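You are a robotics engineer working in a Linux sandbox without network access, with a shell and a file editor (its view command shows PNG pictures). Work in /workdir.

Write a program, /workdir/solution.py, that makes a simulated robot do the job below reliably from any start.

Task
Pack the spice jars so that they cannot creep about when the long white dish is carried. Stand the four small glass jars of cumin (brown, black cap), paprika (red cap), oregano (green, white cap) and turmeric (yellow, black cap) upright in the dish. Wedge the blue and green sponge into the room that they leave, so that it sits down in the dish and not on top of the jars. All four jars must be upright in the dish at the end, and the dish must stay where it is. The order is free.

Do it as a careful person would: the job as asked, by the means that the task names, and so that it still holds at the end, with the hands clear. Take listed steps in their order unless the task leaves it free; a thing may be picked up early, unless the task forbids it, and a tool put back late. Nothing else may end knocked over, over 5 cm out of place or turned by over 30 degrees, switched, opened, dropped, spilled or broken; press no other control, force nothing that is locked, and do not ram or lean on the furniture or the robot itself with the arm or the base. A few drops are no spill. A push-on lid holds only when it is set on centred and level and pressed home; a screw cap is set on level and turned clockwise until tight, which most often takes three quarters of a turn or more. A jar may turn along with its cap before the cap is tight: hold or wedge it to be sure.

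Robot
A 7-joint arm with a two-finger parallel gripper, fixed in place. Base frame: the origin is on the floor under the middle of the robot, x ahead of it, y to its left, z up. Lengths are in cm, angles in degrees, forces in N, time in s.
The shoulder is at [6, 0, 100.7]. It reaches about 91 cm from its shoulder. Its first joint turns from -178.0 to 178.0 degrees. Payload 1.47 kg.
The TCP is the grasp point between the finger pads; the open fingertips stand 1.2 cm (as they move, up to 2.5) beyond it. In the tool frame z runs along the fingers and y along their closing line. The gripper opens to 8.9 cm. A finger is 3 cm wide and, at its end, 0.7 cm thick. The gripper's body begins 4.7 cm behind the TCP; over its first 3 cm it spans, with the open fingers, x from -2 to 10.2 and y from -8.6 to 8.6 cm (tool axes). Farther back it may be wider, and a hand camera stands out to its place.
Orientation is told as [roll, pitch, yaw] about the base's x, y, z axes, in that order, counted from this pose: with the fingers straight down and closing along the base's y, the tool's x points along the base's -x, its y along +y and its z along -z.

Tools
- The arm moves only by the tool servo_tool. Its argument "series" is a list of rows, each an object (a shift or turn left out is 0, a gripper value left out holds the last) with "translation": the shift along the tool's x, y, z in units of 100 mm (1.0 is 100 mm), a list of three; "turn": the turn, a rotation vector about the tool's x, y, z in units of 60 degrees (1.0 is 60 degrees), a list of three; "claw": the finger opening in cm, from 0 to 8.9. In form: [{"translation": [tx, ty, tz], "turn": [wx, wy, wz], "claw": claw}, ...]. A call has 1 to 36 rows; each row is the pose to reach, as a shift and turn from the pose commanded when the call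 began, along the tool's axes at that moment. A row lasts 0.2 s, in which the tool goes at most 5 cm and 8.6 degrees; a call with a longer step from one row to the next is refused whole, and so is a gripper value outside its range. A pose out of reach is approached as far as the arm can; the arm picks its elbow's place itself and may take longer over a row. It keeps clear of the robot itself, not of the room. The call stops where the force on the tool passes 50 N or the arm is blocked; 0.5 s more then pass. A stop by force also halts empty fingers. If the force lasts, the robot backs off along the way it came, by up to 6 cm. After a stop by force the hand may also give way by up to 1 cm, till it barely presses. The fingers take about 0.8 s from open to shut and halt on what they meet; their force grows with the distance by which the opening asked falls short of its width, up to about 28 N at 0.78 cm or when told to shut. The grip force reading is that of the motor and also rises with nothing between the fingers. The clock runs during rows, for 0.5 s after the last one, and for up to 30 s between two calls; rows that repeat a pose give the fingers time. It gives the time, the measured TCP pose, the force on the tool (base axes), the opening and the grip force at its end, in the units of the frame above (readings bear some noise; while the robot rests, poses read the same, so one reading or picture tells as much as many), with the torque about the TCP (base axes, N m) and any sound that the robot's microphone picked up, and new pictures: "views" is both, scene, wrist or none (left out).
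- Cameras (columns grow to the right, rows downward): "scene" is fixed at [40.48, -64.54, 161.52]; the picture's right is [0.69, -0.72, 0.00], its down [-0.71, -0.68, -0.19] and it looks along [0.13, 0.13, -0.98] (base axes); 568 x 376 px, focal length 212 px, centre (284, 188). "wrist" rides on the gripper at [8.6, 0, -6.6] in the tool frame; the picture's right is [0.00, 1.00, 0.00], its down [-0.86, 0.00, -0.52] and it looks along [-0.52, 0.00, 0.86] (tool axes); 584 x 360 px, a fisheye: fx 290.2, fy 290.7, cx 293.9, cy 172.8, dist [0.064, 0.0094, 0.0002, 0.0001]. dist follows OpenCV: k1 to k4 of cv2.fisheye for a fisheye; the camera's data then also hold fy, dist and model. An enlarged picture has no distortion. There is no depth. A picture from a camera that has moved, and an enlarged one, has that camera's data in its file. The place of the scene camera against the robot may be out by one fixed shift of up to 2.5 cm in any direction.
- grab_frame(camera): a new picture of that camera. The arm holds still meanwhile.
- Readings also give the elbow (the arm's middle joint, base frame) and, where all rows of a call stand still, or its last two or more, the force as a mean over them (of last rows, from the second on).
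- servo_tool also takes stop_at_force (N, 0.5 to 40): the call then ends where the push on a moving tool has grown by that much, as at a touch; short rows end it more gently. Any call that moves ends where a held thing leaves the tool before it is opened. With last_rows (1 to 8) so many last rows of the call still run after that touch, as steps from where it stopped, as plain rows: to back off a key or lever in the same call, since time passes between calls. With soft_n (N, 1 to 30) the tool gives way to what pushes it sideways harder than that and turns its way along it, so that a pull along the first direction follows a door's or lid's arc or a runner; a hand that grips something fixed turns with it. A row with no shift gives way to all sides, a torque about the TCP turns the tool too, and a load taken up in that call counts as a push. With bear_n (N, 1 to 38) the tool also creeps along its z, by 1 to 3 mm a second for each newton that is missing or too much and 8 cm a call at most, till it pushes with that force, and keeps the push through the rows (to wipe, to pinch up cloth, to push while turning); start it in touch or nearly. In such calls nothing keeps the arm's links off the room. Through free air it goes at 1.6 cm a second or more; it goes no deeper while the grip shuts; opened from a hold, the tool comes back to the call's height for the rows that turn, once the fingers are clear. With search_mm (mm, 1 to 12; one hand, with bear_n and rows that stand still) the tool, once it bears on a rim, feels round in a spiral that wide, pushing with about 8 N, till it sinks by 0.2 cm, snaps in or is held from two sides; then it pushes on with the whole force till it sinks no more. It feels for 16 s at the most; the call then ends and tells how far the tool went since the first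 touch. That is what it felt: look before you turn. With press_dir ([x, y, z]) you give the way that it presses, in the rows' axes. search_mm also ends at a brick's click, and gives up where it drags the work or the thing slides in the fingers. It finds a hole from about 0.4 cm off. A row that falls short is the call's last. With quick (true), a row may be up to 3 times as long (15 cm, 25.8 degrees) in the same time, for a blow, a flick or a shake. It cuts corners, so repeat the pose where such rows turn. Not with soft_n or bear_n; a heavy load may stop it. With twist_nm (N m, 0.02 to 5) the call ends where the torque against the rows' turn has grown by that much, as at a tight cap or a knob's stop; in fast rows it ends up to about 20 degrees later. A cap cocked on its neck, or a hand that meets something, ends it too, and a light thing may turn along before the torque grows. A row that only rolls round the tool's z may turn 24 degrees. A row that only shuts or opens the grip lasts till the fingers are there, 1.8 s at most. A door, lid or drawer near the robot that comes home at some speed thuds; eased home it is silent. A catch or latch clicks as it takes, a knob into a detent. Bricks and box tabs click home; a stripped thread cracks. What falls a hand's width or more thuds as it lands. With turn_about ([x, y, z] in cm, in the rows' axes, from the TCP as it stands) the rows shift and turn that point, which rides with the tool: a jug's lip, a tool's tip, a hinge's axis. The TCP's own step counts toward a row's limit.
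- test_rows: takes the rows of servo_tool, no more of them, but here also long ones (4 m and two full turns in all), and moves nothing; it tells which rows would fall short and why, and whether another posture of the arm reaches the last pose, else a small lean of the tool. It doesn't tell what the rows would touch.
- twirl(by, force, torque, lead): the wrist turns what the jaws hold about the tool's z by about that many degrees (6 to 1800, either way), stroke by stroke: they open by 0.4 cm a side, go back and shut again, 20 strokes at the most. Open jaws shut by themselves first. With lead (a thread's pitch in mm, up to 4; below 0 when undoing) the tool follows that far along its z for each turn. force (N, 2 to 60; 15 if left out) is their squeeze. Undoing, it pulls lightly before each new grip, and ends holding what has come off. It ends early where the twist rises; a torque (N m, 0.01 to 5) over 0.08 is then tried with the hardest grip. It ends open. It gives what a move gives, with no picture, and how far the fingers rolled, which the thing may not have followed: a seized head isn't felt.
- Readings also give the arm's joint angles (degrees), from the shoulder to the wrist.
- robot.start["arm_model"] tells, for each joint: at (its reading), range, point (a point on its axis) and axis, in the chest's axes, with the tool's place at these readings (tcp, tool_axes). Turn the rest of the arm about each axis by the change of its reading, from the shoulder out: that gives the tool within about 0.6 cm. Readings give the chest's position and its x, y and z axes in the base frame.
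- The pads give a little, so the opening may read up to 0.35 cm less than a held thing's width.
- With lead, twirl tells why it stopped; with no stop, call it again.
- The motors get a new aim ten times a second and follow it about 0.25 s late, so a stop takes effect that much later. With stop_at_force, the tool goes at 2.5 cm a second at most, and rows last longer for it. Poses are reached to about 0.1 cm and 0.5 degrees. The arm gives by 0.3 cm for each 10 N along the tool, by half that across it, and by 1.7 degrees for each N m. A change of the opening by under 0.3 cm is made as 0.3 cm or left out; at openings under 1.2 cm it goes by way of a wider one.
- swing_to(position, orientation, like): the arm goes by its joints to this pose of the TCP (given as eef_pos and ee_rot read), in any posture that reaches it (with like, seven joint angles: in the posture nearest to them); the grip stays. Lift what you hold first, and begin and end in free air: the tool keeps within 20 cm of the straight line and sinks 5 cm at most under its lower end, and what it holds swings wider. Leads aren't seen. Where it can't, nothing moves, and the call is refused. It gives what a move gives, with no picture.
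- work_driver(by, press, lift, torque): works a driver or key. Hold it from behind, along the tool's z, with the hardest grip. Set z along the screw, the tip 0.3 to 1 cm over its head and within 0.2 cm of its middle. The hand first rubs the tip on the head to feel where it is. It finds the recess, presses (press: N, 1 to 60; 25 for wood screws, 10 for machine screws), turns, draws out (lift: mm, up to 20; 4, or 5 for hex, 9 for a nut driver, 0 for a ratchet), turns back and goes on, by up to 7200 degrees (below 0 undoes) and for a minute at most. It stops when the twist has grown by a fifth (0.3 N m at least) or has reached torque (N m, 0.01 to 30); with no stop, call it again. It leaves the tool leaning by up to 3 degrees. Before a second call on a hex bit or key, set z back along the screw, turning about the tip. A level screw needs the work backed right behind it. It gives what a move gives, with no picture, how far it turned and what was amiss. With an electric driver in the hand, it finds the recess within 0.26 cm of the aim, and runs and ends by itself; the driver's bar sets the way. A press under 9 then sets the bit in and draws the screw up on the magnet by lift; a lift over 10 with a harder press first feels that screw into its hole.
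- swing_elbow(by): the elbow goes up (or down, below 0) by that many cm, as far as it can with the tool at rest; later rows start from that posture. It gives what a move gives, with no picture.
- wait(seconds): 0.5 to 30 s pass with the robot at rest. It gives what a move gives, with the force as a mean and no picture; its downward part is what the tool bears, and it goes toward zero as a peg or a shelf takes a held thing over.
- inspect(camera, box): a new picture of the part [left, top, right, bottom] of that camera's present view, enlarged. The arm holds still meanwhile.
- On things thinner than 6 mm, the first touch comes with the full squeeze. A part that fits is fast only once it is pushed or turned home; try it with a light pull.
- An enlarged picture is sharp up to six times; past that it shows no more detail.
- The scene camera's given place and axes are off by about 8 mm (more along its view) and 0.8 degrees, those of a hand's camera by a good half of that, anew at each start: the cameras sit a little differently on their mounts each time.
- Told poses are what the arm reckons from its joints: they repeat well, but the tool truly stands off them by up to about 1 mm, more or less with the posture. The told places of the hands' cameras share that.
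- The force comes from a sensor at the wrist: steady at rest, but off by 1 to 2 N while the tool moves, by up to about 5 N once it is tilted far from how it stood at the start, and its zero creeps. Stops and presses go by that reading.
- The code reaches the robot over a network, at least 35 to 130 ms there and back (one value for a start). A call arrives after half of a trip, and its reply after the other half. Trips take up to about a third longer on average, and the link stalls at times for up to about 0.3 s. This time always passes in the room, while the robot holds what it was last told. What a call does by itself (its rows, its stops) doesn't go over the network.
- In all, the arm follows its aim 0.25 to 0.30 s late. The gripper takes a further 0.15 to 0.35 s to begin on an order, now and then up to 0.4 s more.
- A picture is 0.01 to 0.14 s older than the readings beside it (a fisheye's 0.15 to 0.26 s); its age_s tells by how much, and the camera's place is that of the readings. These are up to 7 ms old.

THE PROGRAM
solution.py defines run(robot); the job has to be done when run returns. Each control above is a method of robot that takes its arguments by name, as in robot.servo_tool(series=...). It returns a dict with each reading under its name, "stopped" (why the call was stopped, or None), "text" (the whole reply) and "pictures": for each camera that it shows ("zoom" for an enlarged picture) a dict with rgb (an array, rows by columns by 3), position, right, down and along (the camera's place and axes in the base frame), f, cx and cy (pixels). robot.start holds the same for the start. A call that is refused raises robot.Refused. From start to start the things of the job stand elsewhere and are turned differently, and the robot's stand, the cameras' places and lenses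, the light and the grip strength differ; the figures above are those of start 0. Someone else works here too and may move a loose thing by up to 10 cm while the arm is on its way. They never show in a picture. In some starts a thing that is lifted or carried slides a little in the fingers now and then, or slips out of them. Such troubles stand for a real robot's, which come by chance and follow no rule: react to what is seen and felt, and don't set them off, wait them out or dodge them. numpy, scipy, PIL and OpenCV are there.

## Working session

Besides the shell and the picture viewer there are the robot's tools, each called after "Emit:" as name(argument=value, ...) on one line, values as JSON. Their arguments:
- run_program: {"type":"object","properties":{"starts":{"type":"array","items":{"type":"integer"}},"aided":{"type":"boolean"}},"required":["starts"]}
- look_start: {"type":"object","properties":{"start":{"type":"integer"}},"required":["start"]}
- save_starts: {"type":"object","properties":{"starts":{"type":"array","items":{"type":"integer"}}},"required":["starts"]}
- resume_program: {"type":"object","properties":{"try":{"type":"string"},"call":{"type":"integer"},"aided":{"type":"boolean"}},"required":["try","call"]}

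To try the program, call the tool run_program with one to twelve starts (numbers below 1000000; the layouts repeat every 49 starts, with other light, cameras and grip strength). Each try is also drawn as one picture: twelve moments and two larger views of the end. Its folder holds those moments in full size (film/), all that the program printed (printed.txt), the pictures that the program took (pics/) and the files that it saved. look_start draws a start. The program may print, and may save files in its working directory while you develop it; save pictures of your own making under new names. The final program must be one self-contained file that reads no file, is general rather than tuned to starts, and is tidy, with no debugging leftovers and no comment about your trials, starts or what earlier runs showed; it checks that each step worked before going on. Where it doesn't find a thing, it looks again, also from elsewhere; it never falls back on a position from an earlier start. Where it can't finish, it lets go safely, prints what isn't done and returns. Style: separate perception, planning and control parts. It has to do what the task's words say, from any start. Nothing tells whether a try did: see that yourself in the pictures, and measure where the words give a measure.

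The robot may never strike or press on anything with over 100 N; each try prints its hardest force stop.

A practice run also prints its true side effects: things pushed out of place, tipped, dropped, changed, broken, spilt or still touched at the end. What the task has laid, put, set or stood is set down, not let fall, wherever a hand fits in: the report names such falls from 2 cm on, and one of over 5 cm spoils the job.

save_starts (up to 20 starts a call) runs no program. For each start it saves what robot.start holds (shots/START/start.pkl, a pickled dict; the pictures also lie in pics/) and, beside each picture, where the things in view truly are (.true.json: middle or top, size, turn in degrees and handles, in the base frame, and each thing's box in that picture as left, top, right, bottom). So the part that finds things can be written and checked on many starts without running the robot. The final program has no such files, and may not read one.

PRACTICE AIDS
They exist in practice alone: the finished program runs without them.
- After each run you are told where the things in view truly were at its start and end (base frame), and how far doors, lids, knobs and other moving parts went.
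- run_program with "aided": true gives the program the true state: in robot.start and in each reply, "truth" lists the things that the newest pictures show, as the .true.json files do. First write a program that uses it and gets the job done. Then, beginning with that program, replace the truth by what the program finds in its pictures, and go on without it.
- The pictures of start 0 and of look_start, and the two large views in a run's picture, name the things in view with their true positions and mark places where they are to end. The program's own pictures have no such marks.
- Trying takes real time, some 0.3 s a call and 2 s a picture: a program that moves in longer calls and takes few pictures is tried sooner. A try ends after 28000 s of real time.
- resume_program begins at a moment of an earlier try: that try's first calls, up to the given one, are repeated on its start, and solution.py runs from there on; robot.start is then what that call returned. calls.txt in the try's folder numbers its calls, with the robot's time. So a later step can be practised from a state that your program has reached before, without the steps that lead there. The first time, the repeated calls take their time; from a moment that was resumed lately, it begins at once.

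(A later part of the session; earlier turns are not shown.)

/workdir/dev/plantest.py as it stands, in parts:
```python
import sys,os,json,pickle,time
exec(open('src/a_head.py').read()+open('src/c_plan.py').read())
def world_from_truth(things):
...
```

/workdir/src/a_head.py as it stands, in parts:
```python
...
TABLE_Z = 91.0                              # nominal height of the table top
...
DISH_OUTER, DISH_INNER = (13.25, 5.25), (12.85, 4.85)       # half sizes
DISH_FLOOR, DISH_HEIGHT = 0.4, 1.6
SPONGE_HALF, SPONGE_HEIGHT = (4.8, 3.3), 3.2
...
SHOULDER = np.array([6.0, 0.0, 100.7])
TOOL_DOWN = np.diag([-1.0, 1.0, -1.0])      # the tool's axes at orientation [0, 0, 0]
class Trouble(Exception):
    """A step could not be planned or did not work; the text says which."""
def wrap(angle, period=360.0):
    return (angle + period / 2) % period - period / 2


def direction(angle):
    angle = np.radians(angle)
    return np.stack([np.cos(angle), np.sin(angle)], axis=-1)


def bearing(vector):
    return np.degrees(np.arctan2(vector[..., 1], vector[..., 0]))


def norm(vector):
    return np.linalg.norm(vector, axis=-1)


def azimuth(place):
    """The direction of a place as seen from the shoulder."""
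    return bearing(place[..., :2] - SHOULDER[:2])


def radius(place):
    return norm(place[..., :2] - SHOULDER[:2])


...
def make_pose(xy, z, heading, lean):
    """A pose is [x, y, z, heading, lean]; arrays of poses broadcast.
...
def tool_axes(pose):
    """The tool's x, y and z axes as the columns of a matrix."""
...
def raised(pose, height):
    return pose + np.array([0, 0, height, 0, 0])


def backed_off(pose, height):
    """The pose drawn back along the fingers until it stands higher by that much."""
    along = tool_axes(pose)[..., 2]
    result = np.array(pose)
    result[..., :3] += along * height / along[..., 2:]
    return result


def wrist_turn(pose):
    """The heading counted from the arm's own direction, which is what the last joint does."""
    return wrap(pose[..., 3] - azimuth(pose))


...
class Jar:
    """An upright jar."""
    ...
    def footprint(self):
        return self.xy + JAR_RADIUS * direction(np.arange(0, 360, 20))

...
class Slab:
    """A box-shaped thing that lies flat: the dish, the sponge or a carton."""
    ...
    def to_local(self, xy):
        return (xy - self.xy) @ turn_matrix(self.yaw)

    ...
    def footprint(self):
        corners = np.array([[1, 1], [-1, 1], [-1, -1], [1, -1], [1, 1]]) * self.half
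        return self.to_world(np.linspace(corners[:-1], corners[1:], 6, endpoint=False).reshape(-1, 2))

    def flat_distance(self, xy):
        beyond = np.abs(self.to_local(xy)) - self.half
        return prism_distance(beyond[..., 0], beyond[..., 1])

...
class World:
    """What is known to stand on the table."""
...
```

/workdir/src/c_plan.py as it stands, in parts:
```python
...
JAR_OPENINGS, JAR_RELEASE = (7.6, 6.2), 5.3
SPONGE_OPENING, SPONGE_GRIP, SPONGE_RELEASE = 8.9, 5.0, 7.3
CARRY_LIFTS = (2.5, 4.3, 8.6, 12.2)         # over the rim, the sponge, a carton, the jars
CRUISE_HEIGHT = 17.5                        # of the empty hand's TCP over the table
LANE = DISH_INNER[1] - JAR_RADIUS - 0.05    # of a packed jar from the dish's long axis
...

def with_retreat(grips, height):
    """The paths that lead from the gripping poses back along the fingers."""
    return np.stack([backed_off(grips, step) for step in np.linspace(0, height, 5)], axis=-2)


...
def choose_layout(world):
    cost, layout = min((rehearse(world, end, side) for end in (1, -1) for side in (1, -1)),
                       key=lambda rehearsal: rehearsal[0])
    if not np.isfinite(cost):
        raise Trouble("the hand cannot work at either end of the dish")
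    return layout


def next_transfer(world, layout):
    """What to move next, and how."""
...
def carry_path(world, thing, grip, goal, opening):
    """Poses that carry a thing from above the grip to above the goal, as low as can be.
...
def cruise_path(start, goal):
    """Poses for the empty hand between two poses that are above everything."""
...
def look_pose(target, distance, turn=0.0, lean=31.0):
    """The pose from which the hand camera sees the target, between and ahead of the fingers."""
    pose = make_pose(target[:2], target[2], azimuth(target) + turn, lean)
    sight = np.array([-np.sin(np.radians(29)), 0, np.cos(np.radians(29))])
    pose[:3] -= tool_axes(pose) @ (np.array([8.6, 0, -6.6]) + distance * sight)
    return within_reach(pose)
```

```bash
cd /workdir && cat tmp/p1.txt tmp/p2.txt; cat dev/e5.py; cat shots/0/pics/000_scene.true.json | head -c 3000; echo; cat shots/0/pics/000_wrist.json; ls runs/007_start1/pics | head -50
```

```text
0 near 7s | pJ l12 c2.4 h2 | pJ l12 c2.5 h2 | pJ l0 c0.5 h2 | pJ l0 c3.1 h4 g1.2 | wS l0 c2.4 h2 x2 11s
1 near 11s | pJ l6 c1.5 h2 | pJ l0 c0.2 h2 | pJ l0 c0.5 h2 | pJ l0 c3.2 h2 g1.8 | wS l0 c2.1 h2 x2 16s
2 FAIL the hand cannot work at either end of the dish 7s
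3 near 5s | pJ l0 c0.1 h2 | pJ l0 c0.2 h2 | pJ l0 c0.8 h4 | pJ l0 c3.6 h2 g1.8 | wS l0 c1.9 h2 x2 9s
4 near 6s | pJ l18 c3.8 h2 | pJ l6 c1.2 h2 | pJ l0 c0.6 h2 | pJ l0 c3.2 h2 g1.2 | wS l0 c2.2 h2 x2 9s
5 near 9s | pJ l36 c6.1 h2 | pJ l12 c2.5 h2 | pJ l0 c0.9 h2 | pJ l6 c4.6 h4 g1.2 | wS l0 c2.2 h2 x2 11s
6 near 6s | pJ l12 c2.5 h2 | pJ l0 c0.5 h2 | pJ l0 c0.2 h2 | pJ l0 c3.1 h2 g1.8 | wS l0 c1.8 h2 x2 9s
7 far 7s | pJ l0 c0.0 h2 | pJ l0 c0.3 h2 | pJ l0 c0.4 h2 | pJ l0 c3.0 h2 g1.8 | wS l0 c2.7 h2 x2 9s
8 near 6s | pJ l0 c0.0 h2 | pJ l0 c0.6 h2 | pJ l0 c0.0 h2 | pJ l0 c3.4 h2 g1.8 | wS l0 c1.9 h2 x2 9s
9 far 7s | pJ l36 c6.0 h2 | pJ l24 c8.9 h2 g3.0 | pJ l18 c9.2 h2 g3.6 | pJ l12 c7.0 h2 g2.4 | wS l18 c5.1 h2 x-2 11s
10 near 6s | pJ l6 c1.0 h2 | pJ l0 c0.6 h2 | pJ l0 c0.0 h2 | pJ l0 c3.3 h2 g1.8 | wS l0 c1.9 h2 x2 9s
11 near 5s | pJ l12 c2.0 h2 | pJ l6 c2.1 h2 | pJ l0 c0.0 h2 | pJ l0 c3.3 h2 g1.2 | wS l0 c1.5 h2 x2 8s
12 near 6s | pJ l24 c4.1 h2 | pJ l0 c0.3 h2 | pJ l0 c0.3 h2 | pJ l0 c3.0 h2 g1.2 | wS l0 c2.2 h2 x2 8s
13 near 6s | pJ l6 c1.4 h2 | pJ l0 c0.8 h2 | pJ l0 c0.0 h2 | pJ l0 c3.3 h2 g1.8 | wS l0 c1.4 h2 x2 9s
14 near 7s | pJ l0 c0.0 h2 | pJ l0 c0.4 h2 | pJ l0 c0.3 h2 | pJ l0 c3.2 h2 g1.2 | wS l0 c1.5 h2 x2 9s
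15 far 8s | pJ l18 c3.2 h2 | pJ l18 c5.1 h2 | pJ l12 c4.2 h2 g0.6 | pJ l18 c9.9 h2 g3.6 | wS l-6 c3.3 h2 x1 12s
16 near 7s | pJ l0 c0.1 h2 | pJ l6 c1.5 h9 | pJ l0 c0.7 h2 | pJ l6 c4.9 h4 g1.2 | wS l0 c2.3 h2 x2 10s
17 near 7s | pJ l12 c2.5 h2 | pJ l6 c1.3 h2 | pJ l0 c0.5 h2 | pJ l0 c3.6 h2 g1.2 | wS l0 c2.1 h2 x2 9s
18 near 7s | pJ l12 c2.0 h2 | pJ l0 c0.3 h2 | pJ l0 c0.3 h2 | pJ l0 c3.0 h2 g1.2 | wS l0 c1.6 h2 x2 10s
19 near 6s | pJ l6 c1.0 h2 | pJ l0 c0.4 h2 | pJ l0 c0.2 h2 | pJ l0 c3.2 h2 g1.2 | wS l0 c2.3 h2 x2 10s
20 near 5s | pJ l6 c1.0 h2 | pJ l0 c0.5 h2 | pJ l0 c0.0 h2 | pJ l0 c3.3 h2 g1.2 | wS l0 c1.4 h2 x2 8s
21 far 9s | pJ l30 c5.0 h2 | pJ l24 c10.0 h2 g3.6 | pJ l18 c7.2 h2 g2.4 | pJ l12 c5.5 h2 g1.8 | wS l12 c4.7 h2 x-2 12s
22 near 6s | pJ l0 c0.0 h2 | pJ l0 c0.6 h2 | pJ l0 c0.0 h2 | pJ l0 c3.3 h2 g1.8 | wS l0 c1.7 h2 x2 10s
23 near 5s | pJ l0 c0.5 h2 | pJ l0 c0.5 h2 | pJ l0 c0.1 h2 | pJ l0 c3.1 h2 g1.8 | wS l0 c2.1 h2 x2 8s
24 far 5s | pJ l0 c0.0 h2 | pJ l0 c0.0 h2 | pJ l0 c0.8 h4 | pJ l0 c3.4 h2 g1.8 | wS l0 c2.0 h2 x2 8s
25 near 7s | pJ l0 c0.0 h2 | pJ l0 c0.7 h2 | pJ l0 c0.0 h2 | pJ l0 c3.4 h2 g1.2 | wS l0 c1.5 h2 x2 10s
26 near 6s | pJ l0 c0.0 h2 | pJ l0 c0.6 h2 | pJ l0 c0.0 h2 | pJ l0 c3.2 h2 g1.8 | wS l0 c1.8 h2 x2 10s
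27 far 7s | pJ l24 c4.0 h2 | pJ l18 c6.6 h2 g1.8 | pJ l18 c5.5 h2 g1.2 | pJ l6 c4.4 h2 g1.8 | wS l0 c3.8 h2 x2 10s
28 far 8s | pJ l36 c6.0 h2 | pJ l24 c9.0 h2 g3.0 | pJ l18 c9.2 h2 g3.6 | pJ l12 c7.0 h2 g2.4 | wS l18 c5.0 h2 x-2 12s
29 far 7s | pJ l24 c4.6 h2 | pJ l24 c10.0 h2 g3.6 | pJ l18 c6.9 h2 g1.8 | pJ l12 c5.0 h2 g1.8 | wS l12 c4.3 h2 x-2 10s
30 near 5s | pJ l0 c0.0 h2 | pJ l0 c0.1 h2 | pJ l0 c0.6 h2 | pJ l0 c3.5 h2 g1.8 | wS l0 c1.7 h2 x2 8s
31 far 5s | pJ l0 c0.0 h2 | pJ l0 c0.6 h2 | pJ l0 c0.6 h2 | pJ l0 c3.2 h2 g1.8 | wS l0 c2.2 h2 x2 8s
33 far 8s | pJ l24 c4.0 h2 | pJ l24 c5.8 h4 | pJ l12 c4.3 h2 g0.6 | pJ l18 c9.8 h4 g3.6 | wS l-6 c3.4 h2 x1 12s
34 far 7s | pJ l18 c3.5 h2 | pJ l18 c8.2 h2 g3.0 | pJ l12 c5.0 h2 g1.2 | pJ l6 c3.4 h2 g1.2 | wS l12 c4.6 h2 x-2 10s
35 near 6s | pJ l0 c0.0 h2 | pJ l0 c0.2 h2 | pJ l0 c0.5 h2 | pJ l0 c3.0 h2 g1.8 | wS l0 c3.7 h2 x1 10s
36 near 5s | pJ l6 c1.2 h2 | pJ l0 c0.2 h2 | pJ l0 c0.4 h2 | pJ l0 c3.1 h2 g1.2 | wS l0 c1.9 h2 x2 8s
37 near 6s | pJ l0 c0.0 h2 | pJ l0 c0.5 h2 | pJ l0 c0.2 h2 | pJ l0 c3.1 h2 g1.8 | wS l0 c1.6 h2 x2 9s
38 FAIL the hand cannot work at either end of the dish 7s
39 near 7s | pJ l0 c0.0 h2 | pJ l0 c0.6 h2 | pJ l0 c0.0 h2 | pJ l0 c3.3 h2 g1.2 | wS l0 c1.4 h12 x2 12s
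def run(robot):
    a=Arm(robot)
    d,U,V,_=dishof(robot.start);az=30
    a.swing([34.2,35.5,116],tool_rot(50,0),like=[az,0,0,100,0,80,0])
    for (x,y),h,(u,v),h2 in [((34.2,35.5),50,(-10.45,2.45),-10),((53.5,10.6),10,(-10.45,-2.45),-10),((42.3,56),57,(-5.7,2.45),80),((66.3,7.7),7,(-2.8,-2.45),-10)]:
        j=np.array([x,y,101.7]);R=tool_rot(h,0)
        a.move([x,y,a.p[2]] if y<50 else [x-2,y-3,a.p[2]],R,claw=7.5,step=4.9)
        a.move(j+3*Z,R);a.move(j-2.7*Z,R,step=2)
        a.move(a.p,claw=0)
        a.move(j+3*Z,R);a.move(j+10*Z-([2,3,0] if y>50 else np.zeros(3)),R)
        R=tool_rot(h2,0)
        t=d+u*U+v*V;t[2]=a.p[2]
        a.move(t,R,step=4.9);t[2]=100.3;a.move(t,R,step=3)
        a.move(t-2*Z,R,stop_at_force=2,step=0.5)
        a.move(a.p,claw=5.4,hold=1)
        a.move(a.p+8*Z,views='both',step=2);rel(a.last)
    s=np.array([37.05,21.92,94.2])
    R=tool_rot(86,0)
    s=s+1.5*R[:,0]
    a.move(s+14*Z,R,claw=8.9,step=4.9);a.move(s+4*Z,R);a.move(s-0.0*Z,R,step=2)
    a.move(a.p,claw=5.0,hold=1)
    a.move(s+16*Z,R)
    R=tool_rot(80,0)
    c=d+(5.0+1.5)*U
    a.move(c+18*Z,R);a.move(c+5*Z,R);a.move(c+3.45*Z,R,step=1,views='both');rel(a.last,'hover')
    for u in [4,3,2,1.5,1.2]:
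        a.move(d+(u+1.5)*U+3.45*Z,R,step=0.4,hold=2,views='both');rel(a.last,'push %g'%u)
    for phi,u in [(10,1.4),(20,1.2),(26,0.9),(31,0.8)]:
        R=tool_rot(80+phi,0)
        a.move(d+u*U+1.5*R[:,0]+3.3*Z,R,step=0.4,hold=2,views='both');rel(a.last,'twist %g'%phi+str(a.last['ft_torque']))
    a.move(a.p-0.3*Z,hold=2);a.show()
    a.move(a.p,claw=7.4,hold=3,views='both');rel(a.last,'open')
    a.move(a.p+14*Z,step=2,views='both');rel(a.last,'up')
    robot.wait(seconds=5)
    a.move(d+24*Z-8*U,tool_rot(80,30),views='both');rel(a.last,'later')
    robot.inspect(camera='wrist',box=[170,60,414,260])
{"time_s": 0.0, "things": [{"name": "spice jar", "centre": [61.4, -43.1, 96.2], "size": [4.6, 4.6, 10.3], "yaw": -127.0, "tilt": 0, "foot_top_z": [91.0, 101.3], "box": [274, 130, 289, 146]}, {"name": "slice dish", "top": [38.6, -52.3, 91.4], "size": [25.7, 9.7], "yaw": 68.0}, {"name": "spice jar", "centre": [13.7, -68.2, 96.2], "size": [4.6, 4.6, 10.3], "yaw": -44.0, "tilt": 0, "foot_top_z": [91.0, 101.3], "box": [219, 294, 240, 317]}, {"name": "spice jar", "centre": [44.7, -29.2, 96.2], "size": [4.6, 4.6, 10.3], "yaw": -135.0, "tilt": 0, "foot_top_z": [91.0, 101.3], "box": [206, 134, 225, 154]}, {"name": "spice jar", "centre": [7.4, -56.3, 96.2], "size": [4.6, 4.6, 10.3], "yaw": 51.0, "tilt": 0, "foot_top_z": [91.0, 101.3], "box": [174, 282, 198, 305]}, {"name": "sponge", "centre": [16.8, -45.6, 92.6], "corners": [[22.0, -46.9, 91.3], [20.0, -41.3, 92.7], [11.5, -44.3, 93.9], [13.6, -49.9, 92.7]], "top_z": 94.2, "box": [170, 224, 205, 261]}, {"name": "dish of apple slices", "centre": [38.6, -52.3, 91.8], "size": [26.5, 10.5, 1.6], "yaw": 68.0, "tilt": 0, "foot_top_z": [91.0, 92.6], "box": [224, 164, 284, 251]}, {"name": "lid", "centre": [44.7, -29.2, 100.8], "size": [3.9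, 3.9, 1.8], "yaw": -135.0, "tilt": 0, "foot_top_z": [99.9, 101.7], "box": [202, 129, 217, 143]}, {"name": "lid", "centre": [61.4, -43.1, 100.8], "size": [3.9, 3.9, 1.8], "yaw": -127.0, "tilt": 0, "foot_top_z": [99.9, 101.7], "box": [275, 121, 288, 135]}]}
{"position": [28.99, -11.06, 120.69], "right": [-0.0002, 1.0, -0.0001], "down": [0.8566, 0.0001, 0.5159], "along": [0.5159, -0.0, -0.8566], "f": 290.2, "cx": 293.9, "cy": 172.8, "fy": 290.7, "dist": [0.064, 0.0094, 0.0002, 0.0001], "model": "fisheye", "age_s": 0.222}000_scene.json
000_scene.png
000_wrist.json
000_wrist.png
015_scene.json
015_scene.png
015_wrist.json
015_wrist.png
028_scene.json
028_scene.png
028_wrist.json
028_wrist.png
041_scene.json
041_scene.png
041_wrist.json
041_wrist.png
054_scene.json
054_scene.png
054_wrist.json
054_wrist.png
064_scene.json
064_scene.png
064_wrist.json
064_wrist.png
065_scene.json
065_scene.png
065_wrist.json
065_wrist.png
066_scene.json
066_scene.png
066_wrist.json
066_wrist.png
067_scene.json
067_scene.png
067_wrist.json
067_wrist.png
068_scene.json
068_scene.png
068_wrist.json
068_wrist.png
069_scene.json
069_scene.png
069_wrist.json
069_wrist.png
070_scene.json
070_scene.png
070_wrist.json
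070_wrist.png
071_scene.json
071_scene.png
```

View /workdir/tmp/m.png

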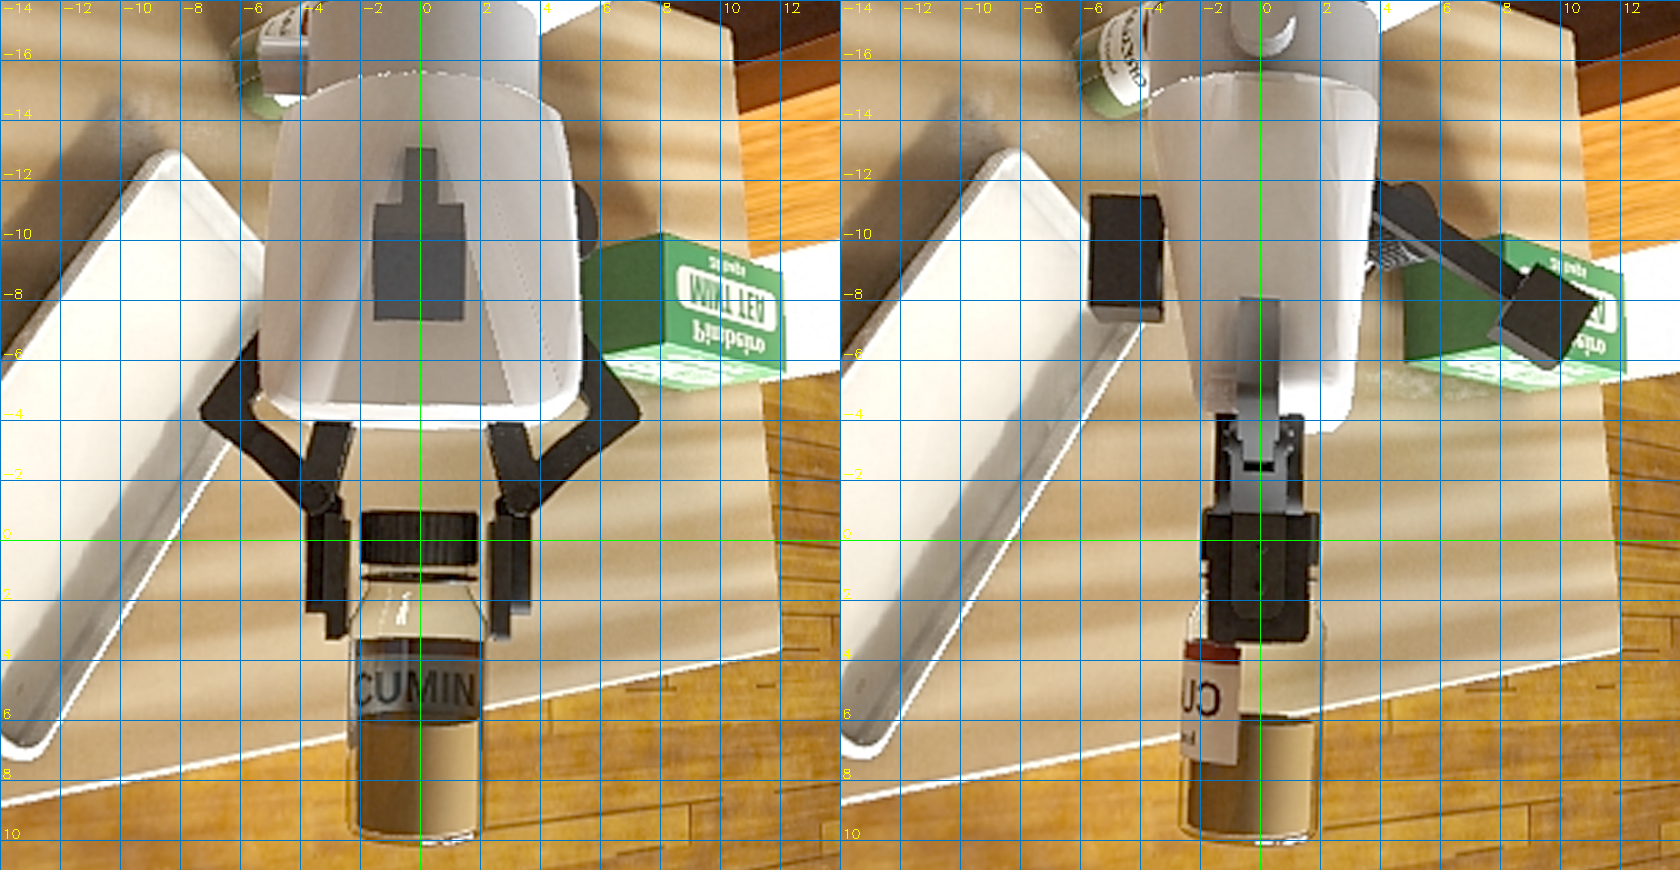

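View /workdir/tmp/sheet0.png

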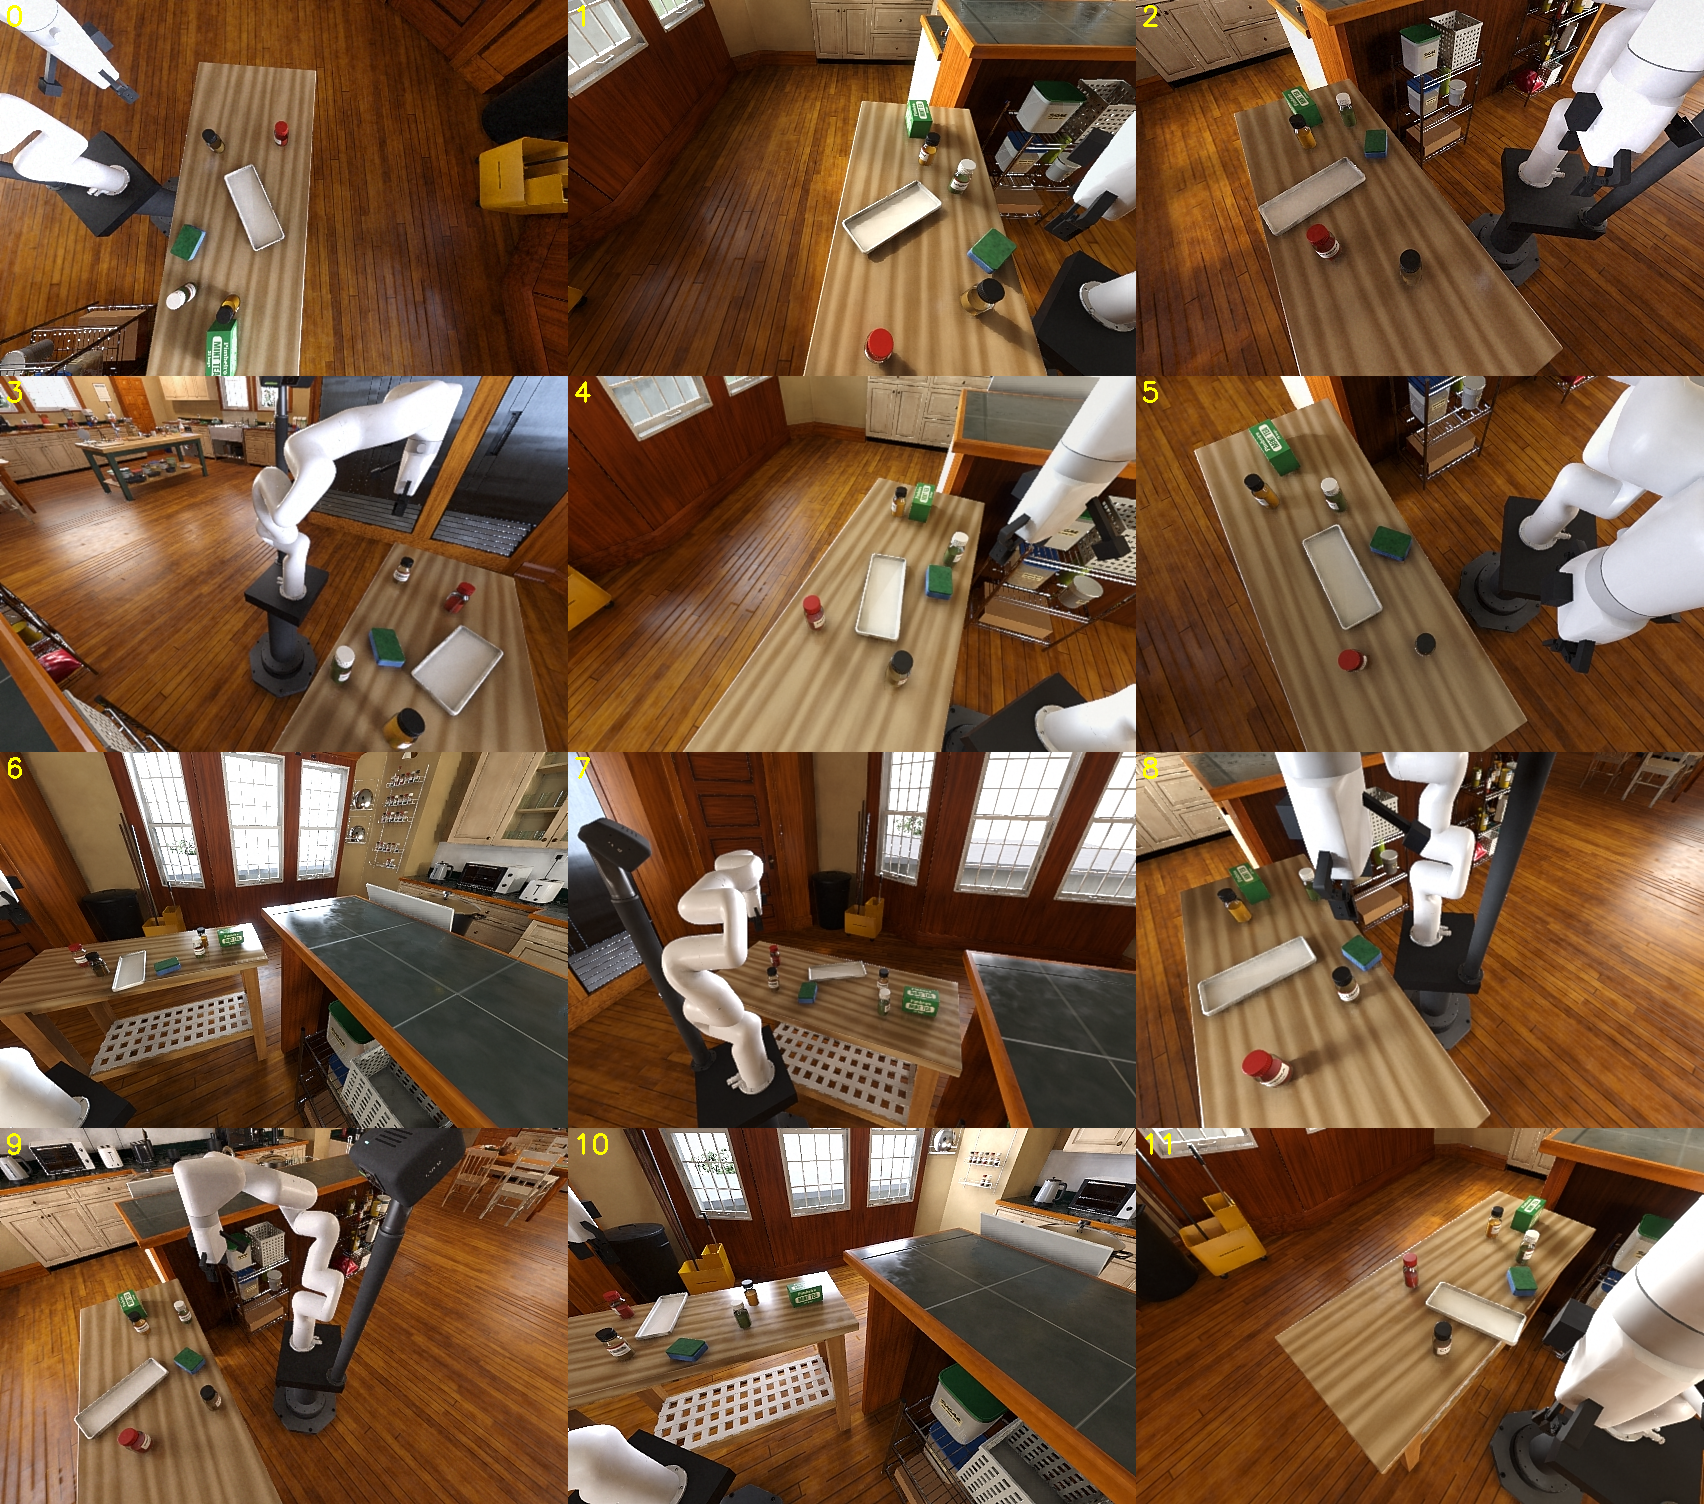

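```bash
cd /workdir && python3 - <<'E'
import pickle,os,numpy as np
for i in [0,1,2,3,5,9,17,38]:
    s=pickle.load(open(f'shots/{i}/start.pkl','rb'))
    if i==0: print(s.keys()); print(s['arm_model'])
    w=s['pictures']['wrist']
    print(i,s['chest position'],s['eef_pos'],s['ee_rot'],s['finger_gap'],{k:w[k] for k in w if k in('f','fy','cx','cy','dist')},w['rgb'].shape)
E
cat runs/007_start1/calls.txt | head -20
```

```text
dict_keys(['stopped', 'text', 'clock', 'eef_pos', 'ee_rot', 'ft_force', 'ft_torque', 'finger_gap', 'finger_force', 'joint angles', 'elbow', 'chest position', 'chest axes', 'pictures', 'arm_model'])
{'at': [-86.09, -40.77, 40.62, 111.18, 25.64, 100.87, 132.1], 'range': [[-175.0, 175.0], [-116.0, 118.0], [-175.0, 175.0], [-3.0, 181.0], [-175.0, 175.0], [-95.0, 178.0], [-175.0, 175.0]], 'point': [[6.0, 0.0, 0.0], [6.0, 0.0, 0.0], [4.7, 19.09, 22.19], [8.31, 16.31, 24.79], [32.46, -5.43, 38.11], [32.46, -5.43, 38.11], [37.56, -11.07, 28.41]], 'axis': [[0.0, 0.0, 1.0], [0.9977, 0.0681, 0.0], [-0.0445, 0.6514, 0.7574], [0.7237, 0.5436, -0.4251], [0.6582, -0.7288, 0.1886], [0.7421, 0.6702, 0.0], [0.0, -0.0001, -1.0]], 'slides': [False, False, False, False, False, False, False], 'tcp': [37.56, -11.07, 13.43], 'tool_axes': [[-1.0, 0.0002, 0.0], [0.0002, 1.0, -0.0001], [0.0, -0.0001, -1.0]]}
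0 [-0.0, -0.01, 100.7] [37.56, -11.05, 114.13] [0.0, 0.0, 0.0] 8.87 {'f': 290.2, 'cx': 293.9, 'cy': 172.8, 'fy': 290.7, 'dist': array([0.064 , 0.0094, 0.0002, 0.0001])} (360, 584, 3)
1 [0.01, 0.01, 100.68] [33.9, 24.06, 115.22] [0.0, 0.0, 0.1] 8.88 {'f': 290.2, 'cx': 293.9, 'cy': 172.8, 'fy': 290.7, 'dist': array([0.064 , 0.0094, 0.0002, 0.0001])} (360, 584, 3)
2 [-0.0, 0.02, 100.7] [19.88, 33.61, 115.91] [0.0, 0.0, 0.0] 8.88 {'f': 290.2, 'cx': 293.9, 'cy': 172.8, 'fy': 290.7, 'dist': array([0.064 , 0.0094, 0.0002, 0.0001])} (360, 584, 3)
3 [0.02, 0.01, 100.7] [37.45, 7.94, 120.05] [0.0, 0.0, 0.0] 8.88 {'f': 290.2, 'cx': 293.9, 'cy': 172.8, 'fy': 290.7, 'dist': array([0.064 , 0.0094, 0.0002, 0.0001])} (360, 584, 3)
5 [-0.02, 0.01, 100.69] [19.3, 37.47, 118.39] [0.0, 0.0, 0.0] 8.88 {'f': 290.2, 'cx': 293.9, 'cy': 172.8, 'fy': 290.7, 'dist': array([0.064 , 0.0094, 0.0002, 0.0001])} (360, 584, 3)
9 [0.0, 0.01, 100.7] [35.03, 9.8, 122.05] [-0.1, 0.0, 0.0] 8.87 {'f': 290.2, 'cx': 293.9, 'cy': 172.8, 'fy': 290.7, 'dist': array([0.064 , 0.0094, 0.0002, 0.0001])} (360, 584, 3)
17 [0.01, 0.01, 100.71] [42.32, 10.01, 118.96] [0.2, -0.1, 0.0] 8.89 {'f': 290.2, 'cx': 293.9, 'cy': 172.8, 'fy': 290.7, 'dist': array([0.064 , 0.0094, 0.0002, 0.0001])} (360, 584, 3)
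38 [0.01, -0.0, 100.69] [37.29, -12.25, 121.18] [0.0, 0.0, 0.1] 8.89 {'f': 290.2, 'cx': 293.9, 'cy': 172.8, 'fy': 290.7, 'dist': array([0.064 , 0.0094, 0.0002, 0.0001])} (360, 584, 3)
1 3.5 s swing_to
2 4.9 s servo_tool
3 6.1 s servo_tool
4 7.3 s servo_tool
5 9.5 s servo_tool
6 10.5 s servo_tool
7 11.6 s servo_tool
8 13.8 s servo_tool
9 15.3 s servo_tool
10 16.3 s servo_tool
11 17.7 s servo_tool
12 19.1 s servo_tool
13 20.6 s servo_tool
14 21.4 s servo_tool
15 22.7 s servo_tool
16 24.6 s servo_tool
17 25.8 s servo_tool
18 26.8 s servo_tool
19 28.0 s servo_tool
20 30.3 s servo_tool
```

```bash
cd /workdir && python3 - <<'E'
import re
p='src/c_plan.py';s=open(p).read()
s=s.replace('''def with_retreat(grips, height):
    """The paths that lead from the gripping poses back along the fingers."""
    return np.stack([backed_off(grips, step) for step in np.linspace(0, height, 5)], axis=-2)
''','''def hover_pose(world, pose):
    """The pose drawn back along the fingers until the hand is above everything."""
    return backed_off(pose, np.maximum(world.table_z + CRUISE_HEIGHT - pose[..., 2:3], 0))


def with_retreat(world, grips):
    """The paths that lead from the gripping poses back to their hover poses."""
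    return np.linspace(grips, hover_pose(world, grips), 6, axis=-2)
''')
s=re.sub(r'with_retreat\(((?:[^(),]|\[[^\]]*\])*), (?:8\.5|10\.0)\)',r'with_retreat(world, \1)',s)
s=s.replace("CRUISE_HEIGHT = 17.5 ","CRUISE_HEIGHT = 16.5 ")
open(p,'w').write(s)
E
grep -n "with_retreat" src/c_plan.py
cat > src/d_ctrl.py <<'E'

# =============================================================================
# Control
# =============================================================================

MAX_ROWS, ROW_TURN = 36, 8.0
FAST, CARRY, SLOW, CREEP = 4.6, 2.6, 0.5, 0.22      # cm per row
TOUCH_FORCE, BUMP_FORCE = 3.5, 7.0


def measured_frame(reading):
    axes = Rotation.from_euler("xyz", reading["ee_rot"], degrees=True).as_matrix() @ TOOL_DOWN
    return np.array(reading["eef_pos"], float), axes


def rows_through(poses, step):
    """Poses along the path, one for each row, no farther apart than a row may go."""
    poses = np.array(poses)
    poses[:, 3] = np.degrees(np.unwrap(np.radians(poses[:, 3])))
    change = np.diff(poses, axis=0)
    turn_step = min(ROW_TURN, ROW_TURN * step)
    effort = np.maximum(norm(change[:, :3]) / step, norm(change[:, 3:]) / turn_step)
    effort = np.concatenate([[0], np.cumsum(effort + 1e-9)])
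    marks = np.linspace(0, effort[-1], int(np.ceil(effort[-1])) + 1)[1:]
    return np.column_stack([np.interp(marks, effort, column) for column in poses.T])


class Arm:
    """Moves the hand along poses. Rows count from the commanded pose, so that pose is tracked."""

    def __init__(self, robot):
        self.robot = robot
        self.reading = robot.start
        self.position, self.axes = measured_frame(robot.start)

    @property
    def pose(self):
        across, along = self.axes[:, 1], self.axes[:, 2]
        heading = bearing(across) + 90
        return make_pose(self.position[:2], self.position[2], heading,
                         np.degrees(np.arctan2(along[:2] @ direction(heading), -along[2])))

    @property
    def gap(self):
        return self.reading["finger_gap"]

    @property
    def support(self):
        """The upward force on the tool."""
        return self.reading["ft_force"][2]

    def note(self, reading, goal):
        """Takes in a reading; true if the goal was reached."""
        self.reading = reading
        position, axes = measured_frame(reading)
        turn = Rotation.from_matrix(axes @ tool_axes(goal).T).as_rotvec()
        reached = not reading["stopped"] and norm(position - goal[:3]) < 0.6 and norm(turn) < np.radians(3)
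        trust = 0.25 if reached else 1.0
        self.position = goal[:3] + trust * (position - goal[:3])
        self.axes = Rotation.from_rotvec(trust * turn).as_matrix() @ tool_axes(goal)
        return reached

    def run_rows(self, poses, claw=None, **options):
        series = []
        for pose in poses:
            turn = Rotation.from_matrix(self.axes.T @ tool_axes(pose)).as_rotvec(degrees=True)
            series.append({"translation": ((pose[:3] - self.position) @ self.axes / 10).tolist(),
                           "turn": (turn / 60).tolist()})
            if claw is not None:
                series[-1]["claw"] = float(claw)
        return self.note(self.robot.servo_tool(series=series, **options), poses[-1])

    def follow(self, poses, step, claw=None, picture=False, **options):
        """Goes through the poses; false if the arm stopped or fell short on the way."""
        rows = list(rows_through([self.pose, *poses], step))
        rows += rows[-1:] * (2 if picture else 0)
        batches = np.array_split(np.array(rows), int(np.ceil(len(rows) / MAX_ROWS)))
        for batch in batches:
            if picture and batch is batches[-1]:
                options["views"] = "wrist"
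            if not self.run_rows(batch, claw, **options):
                return False
        return True

    def hold_still(self, rows=2, claw=None, **options):
        self.run_rows([self.pose] * rows, claw, **options)

    def set_fingers(self, opening):
        self.hold_still(3, opening)

    def picture(self):
        """A picture of the hand camera at rest, with the reading that belongs to it."""
        if "wrist" not in self.reading.get("pictures", {}) or self.reading["stopped"]:
            self.hold_still(views="wrist")
        return self.reading

    def swing(self, pose):
        """Goes by the joints to the pose, with the elbow up and the last joint near its middle."""
        orientation = Rotation.from_matrix(tool_axes(pose) @ TOOL_DOWN.T).as_euler("xyz", degrees=True)
        posture = [float(azimuth(pose)), -20, 0, 100, 0, 80, -float(wrist_turn(pose))]
        return self.note(self.robot.swing_to(position=pose[:3].tolist(), orientation=orientation.tolist(),
                                             like=posture), pose)
E
cat > src/e_job.py <<'E'

# =============================================================================
# The job
# =============================================================================

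SURVEY_AZIMUTHS = (-72.0, -36.0, 0.0, 36.0, 72.0)
MAX_STEPS = 24


class Job:
    def __init__(self, robot):
        self.arm = Arm(robot)
        self.eyes = Eyes()
        self.world = self.eyes.world
        self.layout = None

    def look(self):
        self.eyes.see(self.arm.picture())

    def look_from(self, goal, claw=None):
        """Takes the empty hand over everything to the goal and looks."""
        start = hover_pose(self.world, self.arm.pose)
        if not self.arm.follow([start, *cruise_path(start, goal)], FAST, claw, picture=True):
            raise Trouble("the arm was stopped on its way")
        self.look()

    def look_at(self, thing, distance=30.0, turn=0.0, lean=31.0):
        target = np.append(thing.xy, thing.top)
        self.look_from(look_pose(target, distance, turn, lean))

    def survey(self):
        poses = [look_pose(np.append(SHOULDER[:2] + 50 * direction(angle), TABLE_Z), 60.0, lean=46.0)
                 for angle in SURVEY_AZIMUTHS]
        if azimuth(self.arm.pose) > 0:
            poses.reverse()
        self.arm.follow([raised(self.arm.pose, 8.0)], FAST)
        self.arm.swing(poses[0])
        for pose in poses:
            self.look_from(pose, SPONGE_OPENING)
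        jar = min(self.world.jars, key=lambda jar: abs(radius(jar.xy) - 45))
        for turn, lean in ((-100, 10), (0, 40), (100, 10)):
            self.look_at(jar, 22.0, turn, lean)
        self.look_at(self.world.sponge)
        for carton in self.world.cartons:
            self.look_at(carton)
        self.look_at(self.world.dish, turn=40.0, lean=20.0)
        self.look_at(self.world.dish)

    def pick(self, transfer):
        """Grips the thing; false if it is not where the plan had it."""
        thing, grip = transfer.thing, transfer.pick.grip.copy()
        planned, changes = thing.xy.copy(), self.eyes.changes
        self.look_from(hover_pose(self.world, grip), transfer.pick.opening)
        if self.eyes.changes != changes:
            return None
        grip[:2] += thing.xy - planned
        if not self.arm.follow([grip], SLOW, picture=True, stop_at_force=BUMP_FORCE):
            log("bumped on the way down", self.arm.reading["stopped"])
            self.retreat()
            return None
        self.look()
        if self.eyes.changes != changes:
            self.retreat()
            return None
        self.arm.set_fingers(0.0 if isinstance(thing, Jar) else SPONGE_GRIP)
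        log("gripped", self.arm.gap, self.arm.reading["finger_force"])
        return grip

    def retreat(self):
        self.arm.follow([backed_off(self.arm.pose, 4.0)], 1.0)
        self.arm.follow([hover_pose(self.world, self.arm.pose)], CARRY, picture=True)
        self.look()

    def lower(self, pose):
        """Lowers the load until it meets something; gives how far above the pose that was."""
        self.arm.follow([raised(pose, -0.8)], CREEP, stop_at_force=TOUCH_FORCE)
        log("lowered", round(self.arm.pose[2] - pose[2], 2), self.arm.reading["stopped"], self.arm.reading["ft_force"])
        return self.arm.pose[2] - pose[2]

    def move(self, transfer):
        thing, arm = transfer.thing, self.arm
        grip = self.pick(transfer)
        if grip is None:
            return
        path = transfer.put.path
        carry = carry_path(self.world, thing, grip, path[0], arm.gap)
        self.eyes.held = thing
        ok = arm.follow(carry[:1], 1.0, picture=True)
        self.look()
        log("lifted", arm.gap, arm.reading["ft_force"], arm.reading["stopped"])
        ok = ok and arm.follow(carry, CARRY, picture=True)
        self.look()
        log("carried", arm.gap, arm.reading["ft_force"], arm.reading["stopped"])
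        if not ok or arm.gap < 4:
            self.eyes.held = None
            arm.set_fingers(SPONGE_OPENING)
            self.retreat()
            arm.robot.wait(seconds=2)
            self.look_at(thing, 45.0)
            raise Trouble("lost it")
        if arm.pose[2] > path[0, 2] + 2.6:
            arm.follow([raised(path[0], 2.1)], SLOW, stop_at_force=TOUCH_FORCE)
        height = self.lower(path[0])
        if len(path) > 1:
            lift = height + (0.15 if isinstance(thing, Jar) else 0.35)
            if transfer.purpose == "wedge":
                lift = 0.25
            arm.follow(raised(path[:1], lift), CREEP)
            arm.follow(raised(path, lift), 0.3, picture=True, stop_at_force=BUMP_FORCE * 2)
            log("slid", arm.reading["ft_force"], arm.reading["ft_torque"], arm.reading["stopped"])
            self.look()
            self.lower(raised(path[-1], height if isinstance(thing, Jar) else 0))
        arm.set_fingers(JAR_RELEASE if isinstance(thing, Jar) else SPONGE_RELEASE)
        self.eyes.put_down(arm.pose)
        self.retreat()

    def do(self):
        self.survey()
        self.layout = choose_layout(self.world)
        log("layout", self.layout)
        for _ in range(MAX_STEPS):
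            transfer = next_transfer(self.world, self.layout)
            log("==", transfer.purpose, type(transfer.thing).__name__, transfer.pick.grip.round(1), transfer.put.path[-1].round(1))
            before = transfer.thing.xy.copy()
            self.move(transfer)
            self.eyes.report(self.layout)
            if self.world.dish.flat_distance(transfer.thing.xy) < 0:
                self.look_at(self.world.dish)
                if transfer.purpose == "wedge":
                    self.eyes.report(self.layout)
                    return


def run(robot):
    job = Job(robot)
    try:
        job.do()
    except (Trouble, robot.Refused) as trouble:
        print("Not done:", trouble)
    finally:
        job.eyes.save()
E
cat > dev/aided_eyes.py <<'E'

import pickle
def log(*a): print(*a)
def sponge_yaw(t):
    c=np.array(t['corners'])[:,:2];e=[c[1]-c[0]+c[2]-c[3],c[2]-c[1]+c[3]-c[0]]
    return float(bearing(max(e,key=norm)))
class Eyes:
    def __init__(s):
        s.world=World();s.changes=0;s.held=None;s.record=[];s.tilts={};s.fresh=None
    def place(s,thing,xy,name,**kw):
        d=norm(thing.xy-xy)
        if d>1.0 and thing is not s.held and thing is not s.fresh:
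            s.changes+=1;log('MOVED',name,thing.xy,'->',xy,round(d,1),'tcp',s.record[-1]['eef_pos'],'t',s.record[-1]['clock'])
        thing.xy=xy
        for k,v in kw.items(): setattr(thing,k,v)
    def see(s,rep):
        w=s.world
        s.record.append({**{k:rep[k] for k in('pictures','truth','eef_pos','ee_rot','finger_gap','clock','joint angles','ft_force')},'held':type(s.held).__name__})
        pos,ax=measured_frame(rep)
        for t in rep['truth']:
            if 'centre' not in t: continue
            xy=np.array(t['centre'][:2],float);n=t['name']
            if n=='spice jar':
                known=lambda j:norm(j.xy-xy)
                near=min(w.jars,key=known,default=None)
                if isinstance(s.held,Jar) and norm(np.array(t['centre'])-pos)<4.2:
                    log('   in hand',((np.array(t['centre'])-pos)@ax).round(2),'tilt',t['tilt'],'z',t['centre'][2]);s.held.xy=xy;continue
                if near is None or (known(near)>1.0 and len(w.jars)<4 and known(near)>4): w.jars.append(Jar(xy,t['centre'][2]-5.2,''));w.trodden.append(w.jars[-1].footprint());continue
                if known(near)>1.0:
                    seen=[np.array(u['centre'][:2]) for u in rep['truth'] if u['name']=='spice jar']
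                    near=min([j for j in w.jars if min(norm(j.xy-q) for q in seen)>1.0] or [near],key=known)
                s.place(near,xy,n,base=t['centre'][2]-5.2)
                if t['tilt']>3: log('   TILTED',t)
            if n=='dish of apple slices':
                if w.dish is None: w.dish=Slab(xy,t['yaw'],DISH_OUTER,91.,DISH_HEIGHT);s.dish0=(xy,t['yaw'])
                s.place(w.dish,xy,n,yaw=w.dish.yaw+wrap(t['yaw']-w.dish.yaw,180))
            if n=='tea box':
                if not w.cartons: w.cartons.append(Slab(xy,t['yaw'],(6.5,3.25),91.,7.5))
                s.place(w.cartons[0],xy,n,yaw=t['yaw'])
            if n=='sponge':
                if s.held is w.sponge and s.held is not None:
                    log('   sponge in hand',((np.array(t['centre'])-pos)@ax).round(2),'yaw',round(wrap(sponge_yaw(t)-bearing(ax[:,0]),180),1),'top',t['top_z'],'z',t['centre'][2]);s.held.xy=xy;continue
                if w.sponge is None: w.sponge=Slab(xy,sponge_yaw(t),SPONGE_HALF,t['top_z']-3.2,SPONGE_HEIGHT);w.trodden.append(w.sponge.footprint())
                s.place(w.sponge,xy,n,yaw=sponge_yaw(t),base=t['top_z']-3.2)
        s.fresh=None
    def put_down(s,pose):
        s.fresh=s.held;s.held.xy=pose[:2].copy();s.held=None
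    def report(s,lay):
        w=s.world
        log('   dish moved',(w.dish.xy-s.dish0[0]).round(2),round(w.dish.yaw-s.dish0[1],1),'jars',[tuple(lay.to_local(w.dish,j.xy).round(1).tolist()) for j in w.jars if w.dish.flat_distance(j.xy)<0])
        if w.dish.flat_distance(w.sponge.xy)<0: log('   sponge',lay.to_local(w.dish,w.sponge.xy).round(2),round(wrap(w.sponge.yaw-w.dish.yaw,180),1),round(w.sponge.top,2))
    def save(s):
        pickle.dump(s.record,open('record.pkl','wb'))
E
cat > build_aided.sh <<'E'
cat src/a_head.py dev/aided_eyes.py src/c_plan.py src/d_ctrl.py src/e_job.py > solution.py
E
sh build_aided.sh && python3 -c "import solution" && python3 dev/plantest.py 0 1 9
```

```text
136:def with_retreat(world, grips):
221:        paths = np.concatenate([with_retreat(world, grips), raised(grips, CARRY_LIFTS[0])[:, None]], axis=1)
234:    paths = np.concatenate([raised(slide[:, :1], CARRY_LIFTS[0]), slide, with_retreat(world, slide[:, -1])], axis=1)
314:    paths = np.concatenate([with_retreat(world, grips), raised(grips, CARRY_LIFTS[0])[:, None]], axis=1)
347:            paths.append(np.vstack([raised(slide[0], CARRY_LIFTS[0]), slide, with_retreat(world, slide[-1])]))
399:        costs = path_cost(with_retreat(world, grips), [(slice(None), hand_points(SPONGE_OPENING), tall)], 1.0)
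0 near 8s | pJ l12 c2.4 h2 | pJ l12 c2.5 h2 | pJ l0 c0.5 h2 | pJ l0 c3.1 h4 g1.2 | wS l0 c2.7 h2 x2 12s
1 near 8s | pJ l6 c1.6 h2 | pJ l0 c0.2 h2 | pJ l0 c0.5 h2 | pJ l0 c3.2 h2 g1.8 | wS l0 c2.7 h2 x2 12s
9 far 8s | pJ l36 c6.0 h2 | pJ l24 c8.9 h2 g3.0 | pJ l18 c9.2 h2 g3.6 | pJ l12 c7.0 h2 g2.4 | wS l24 c6.0 h2 x-2 11s
```

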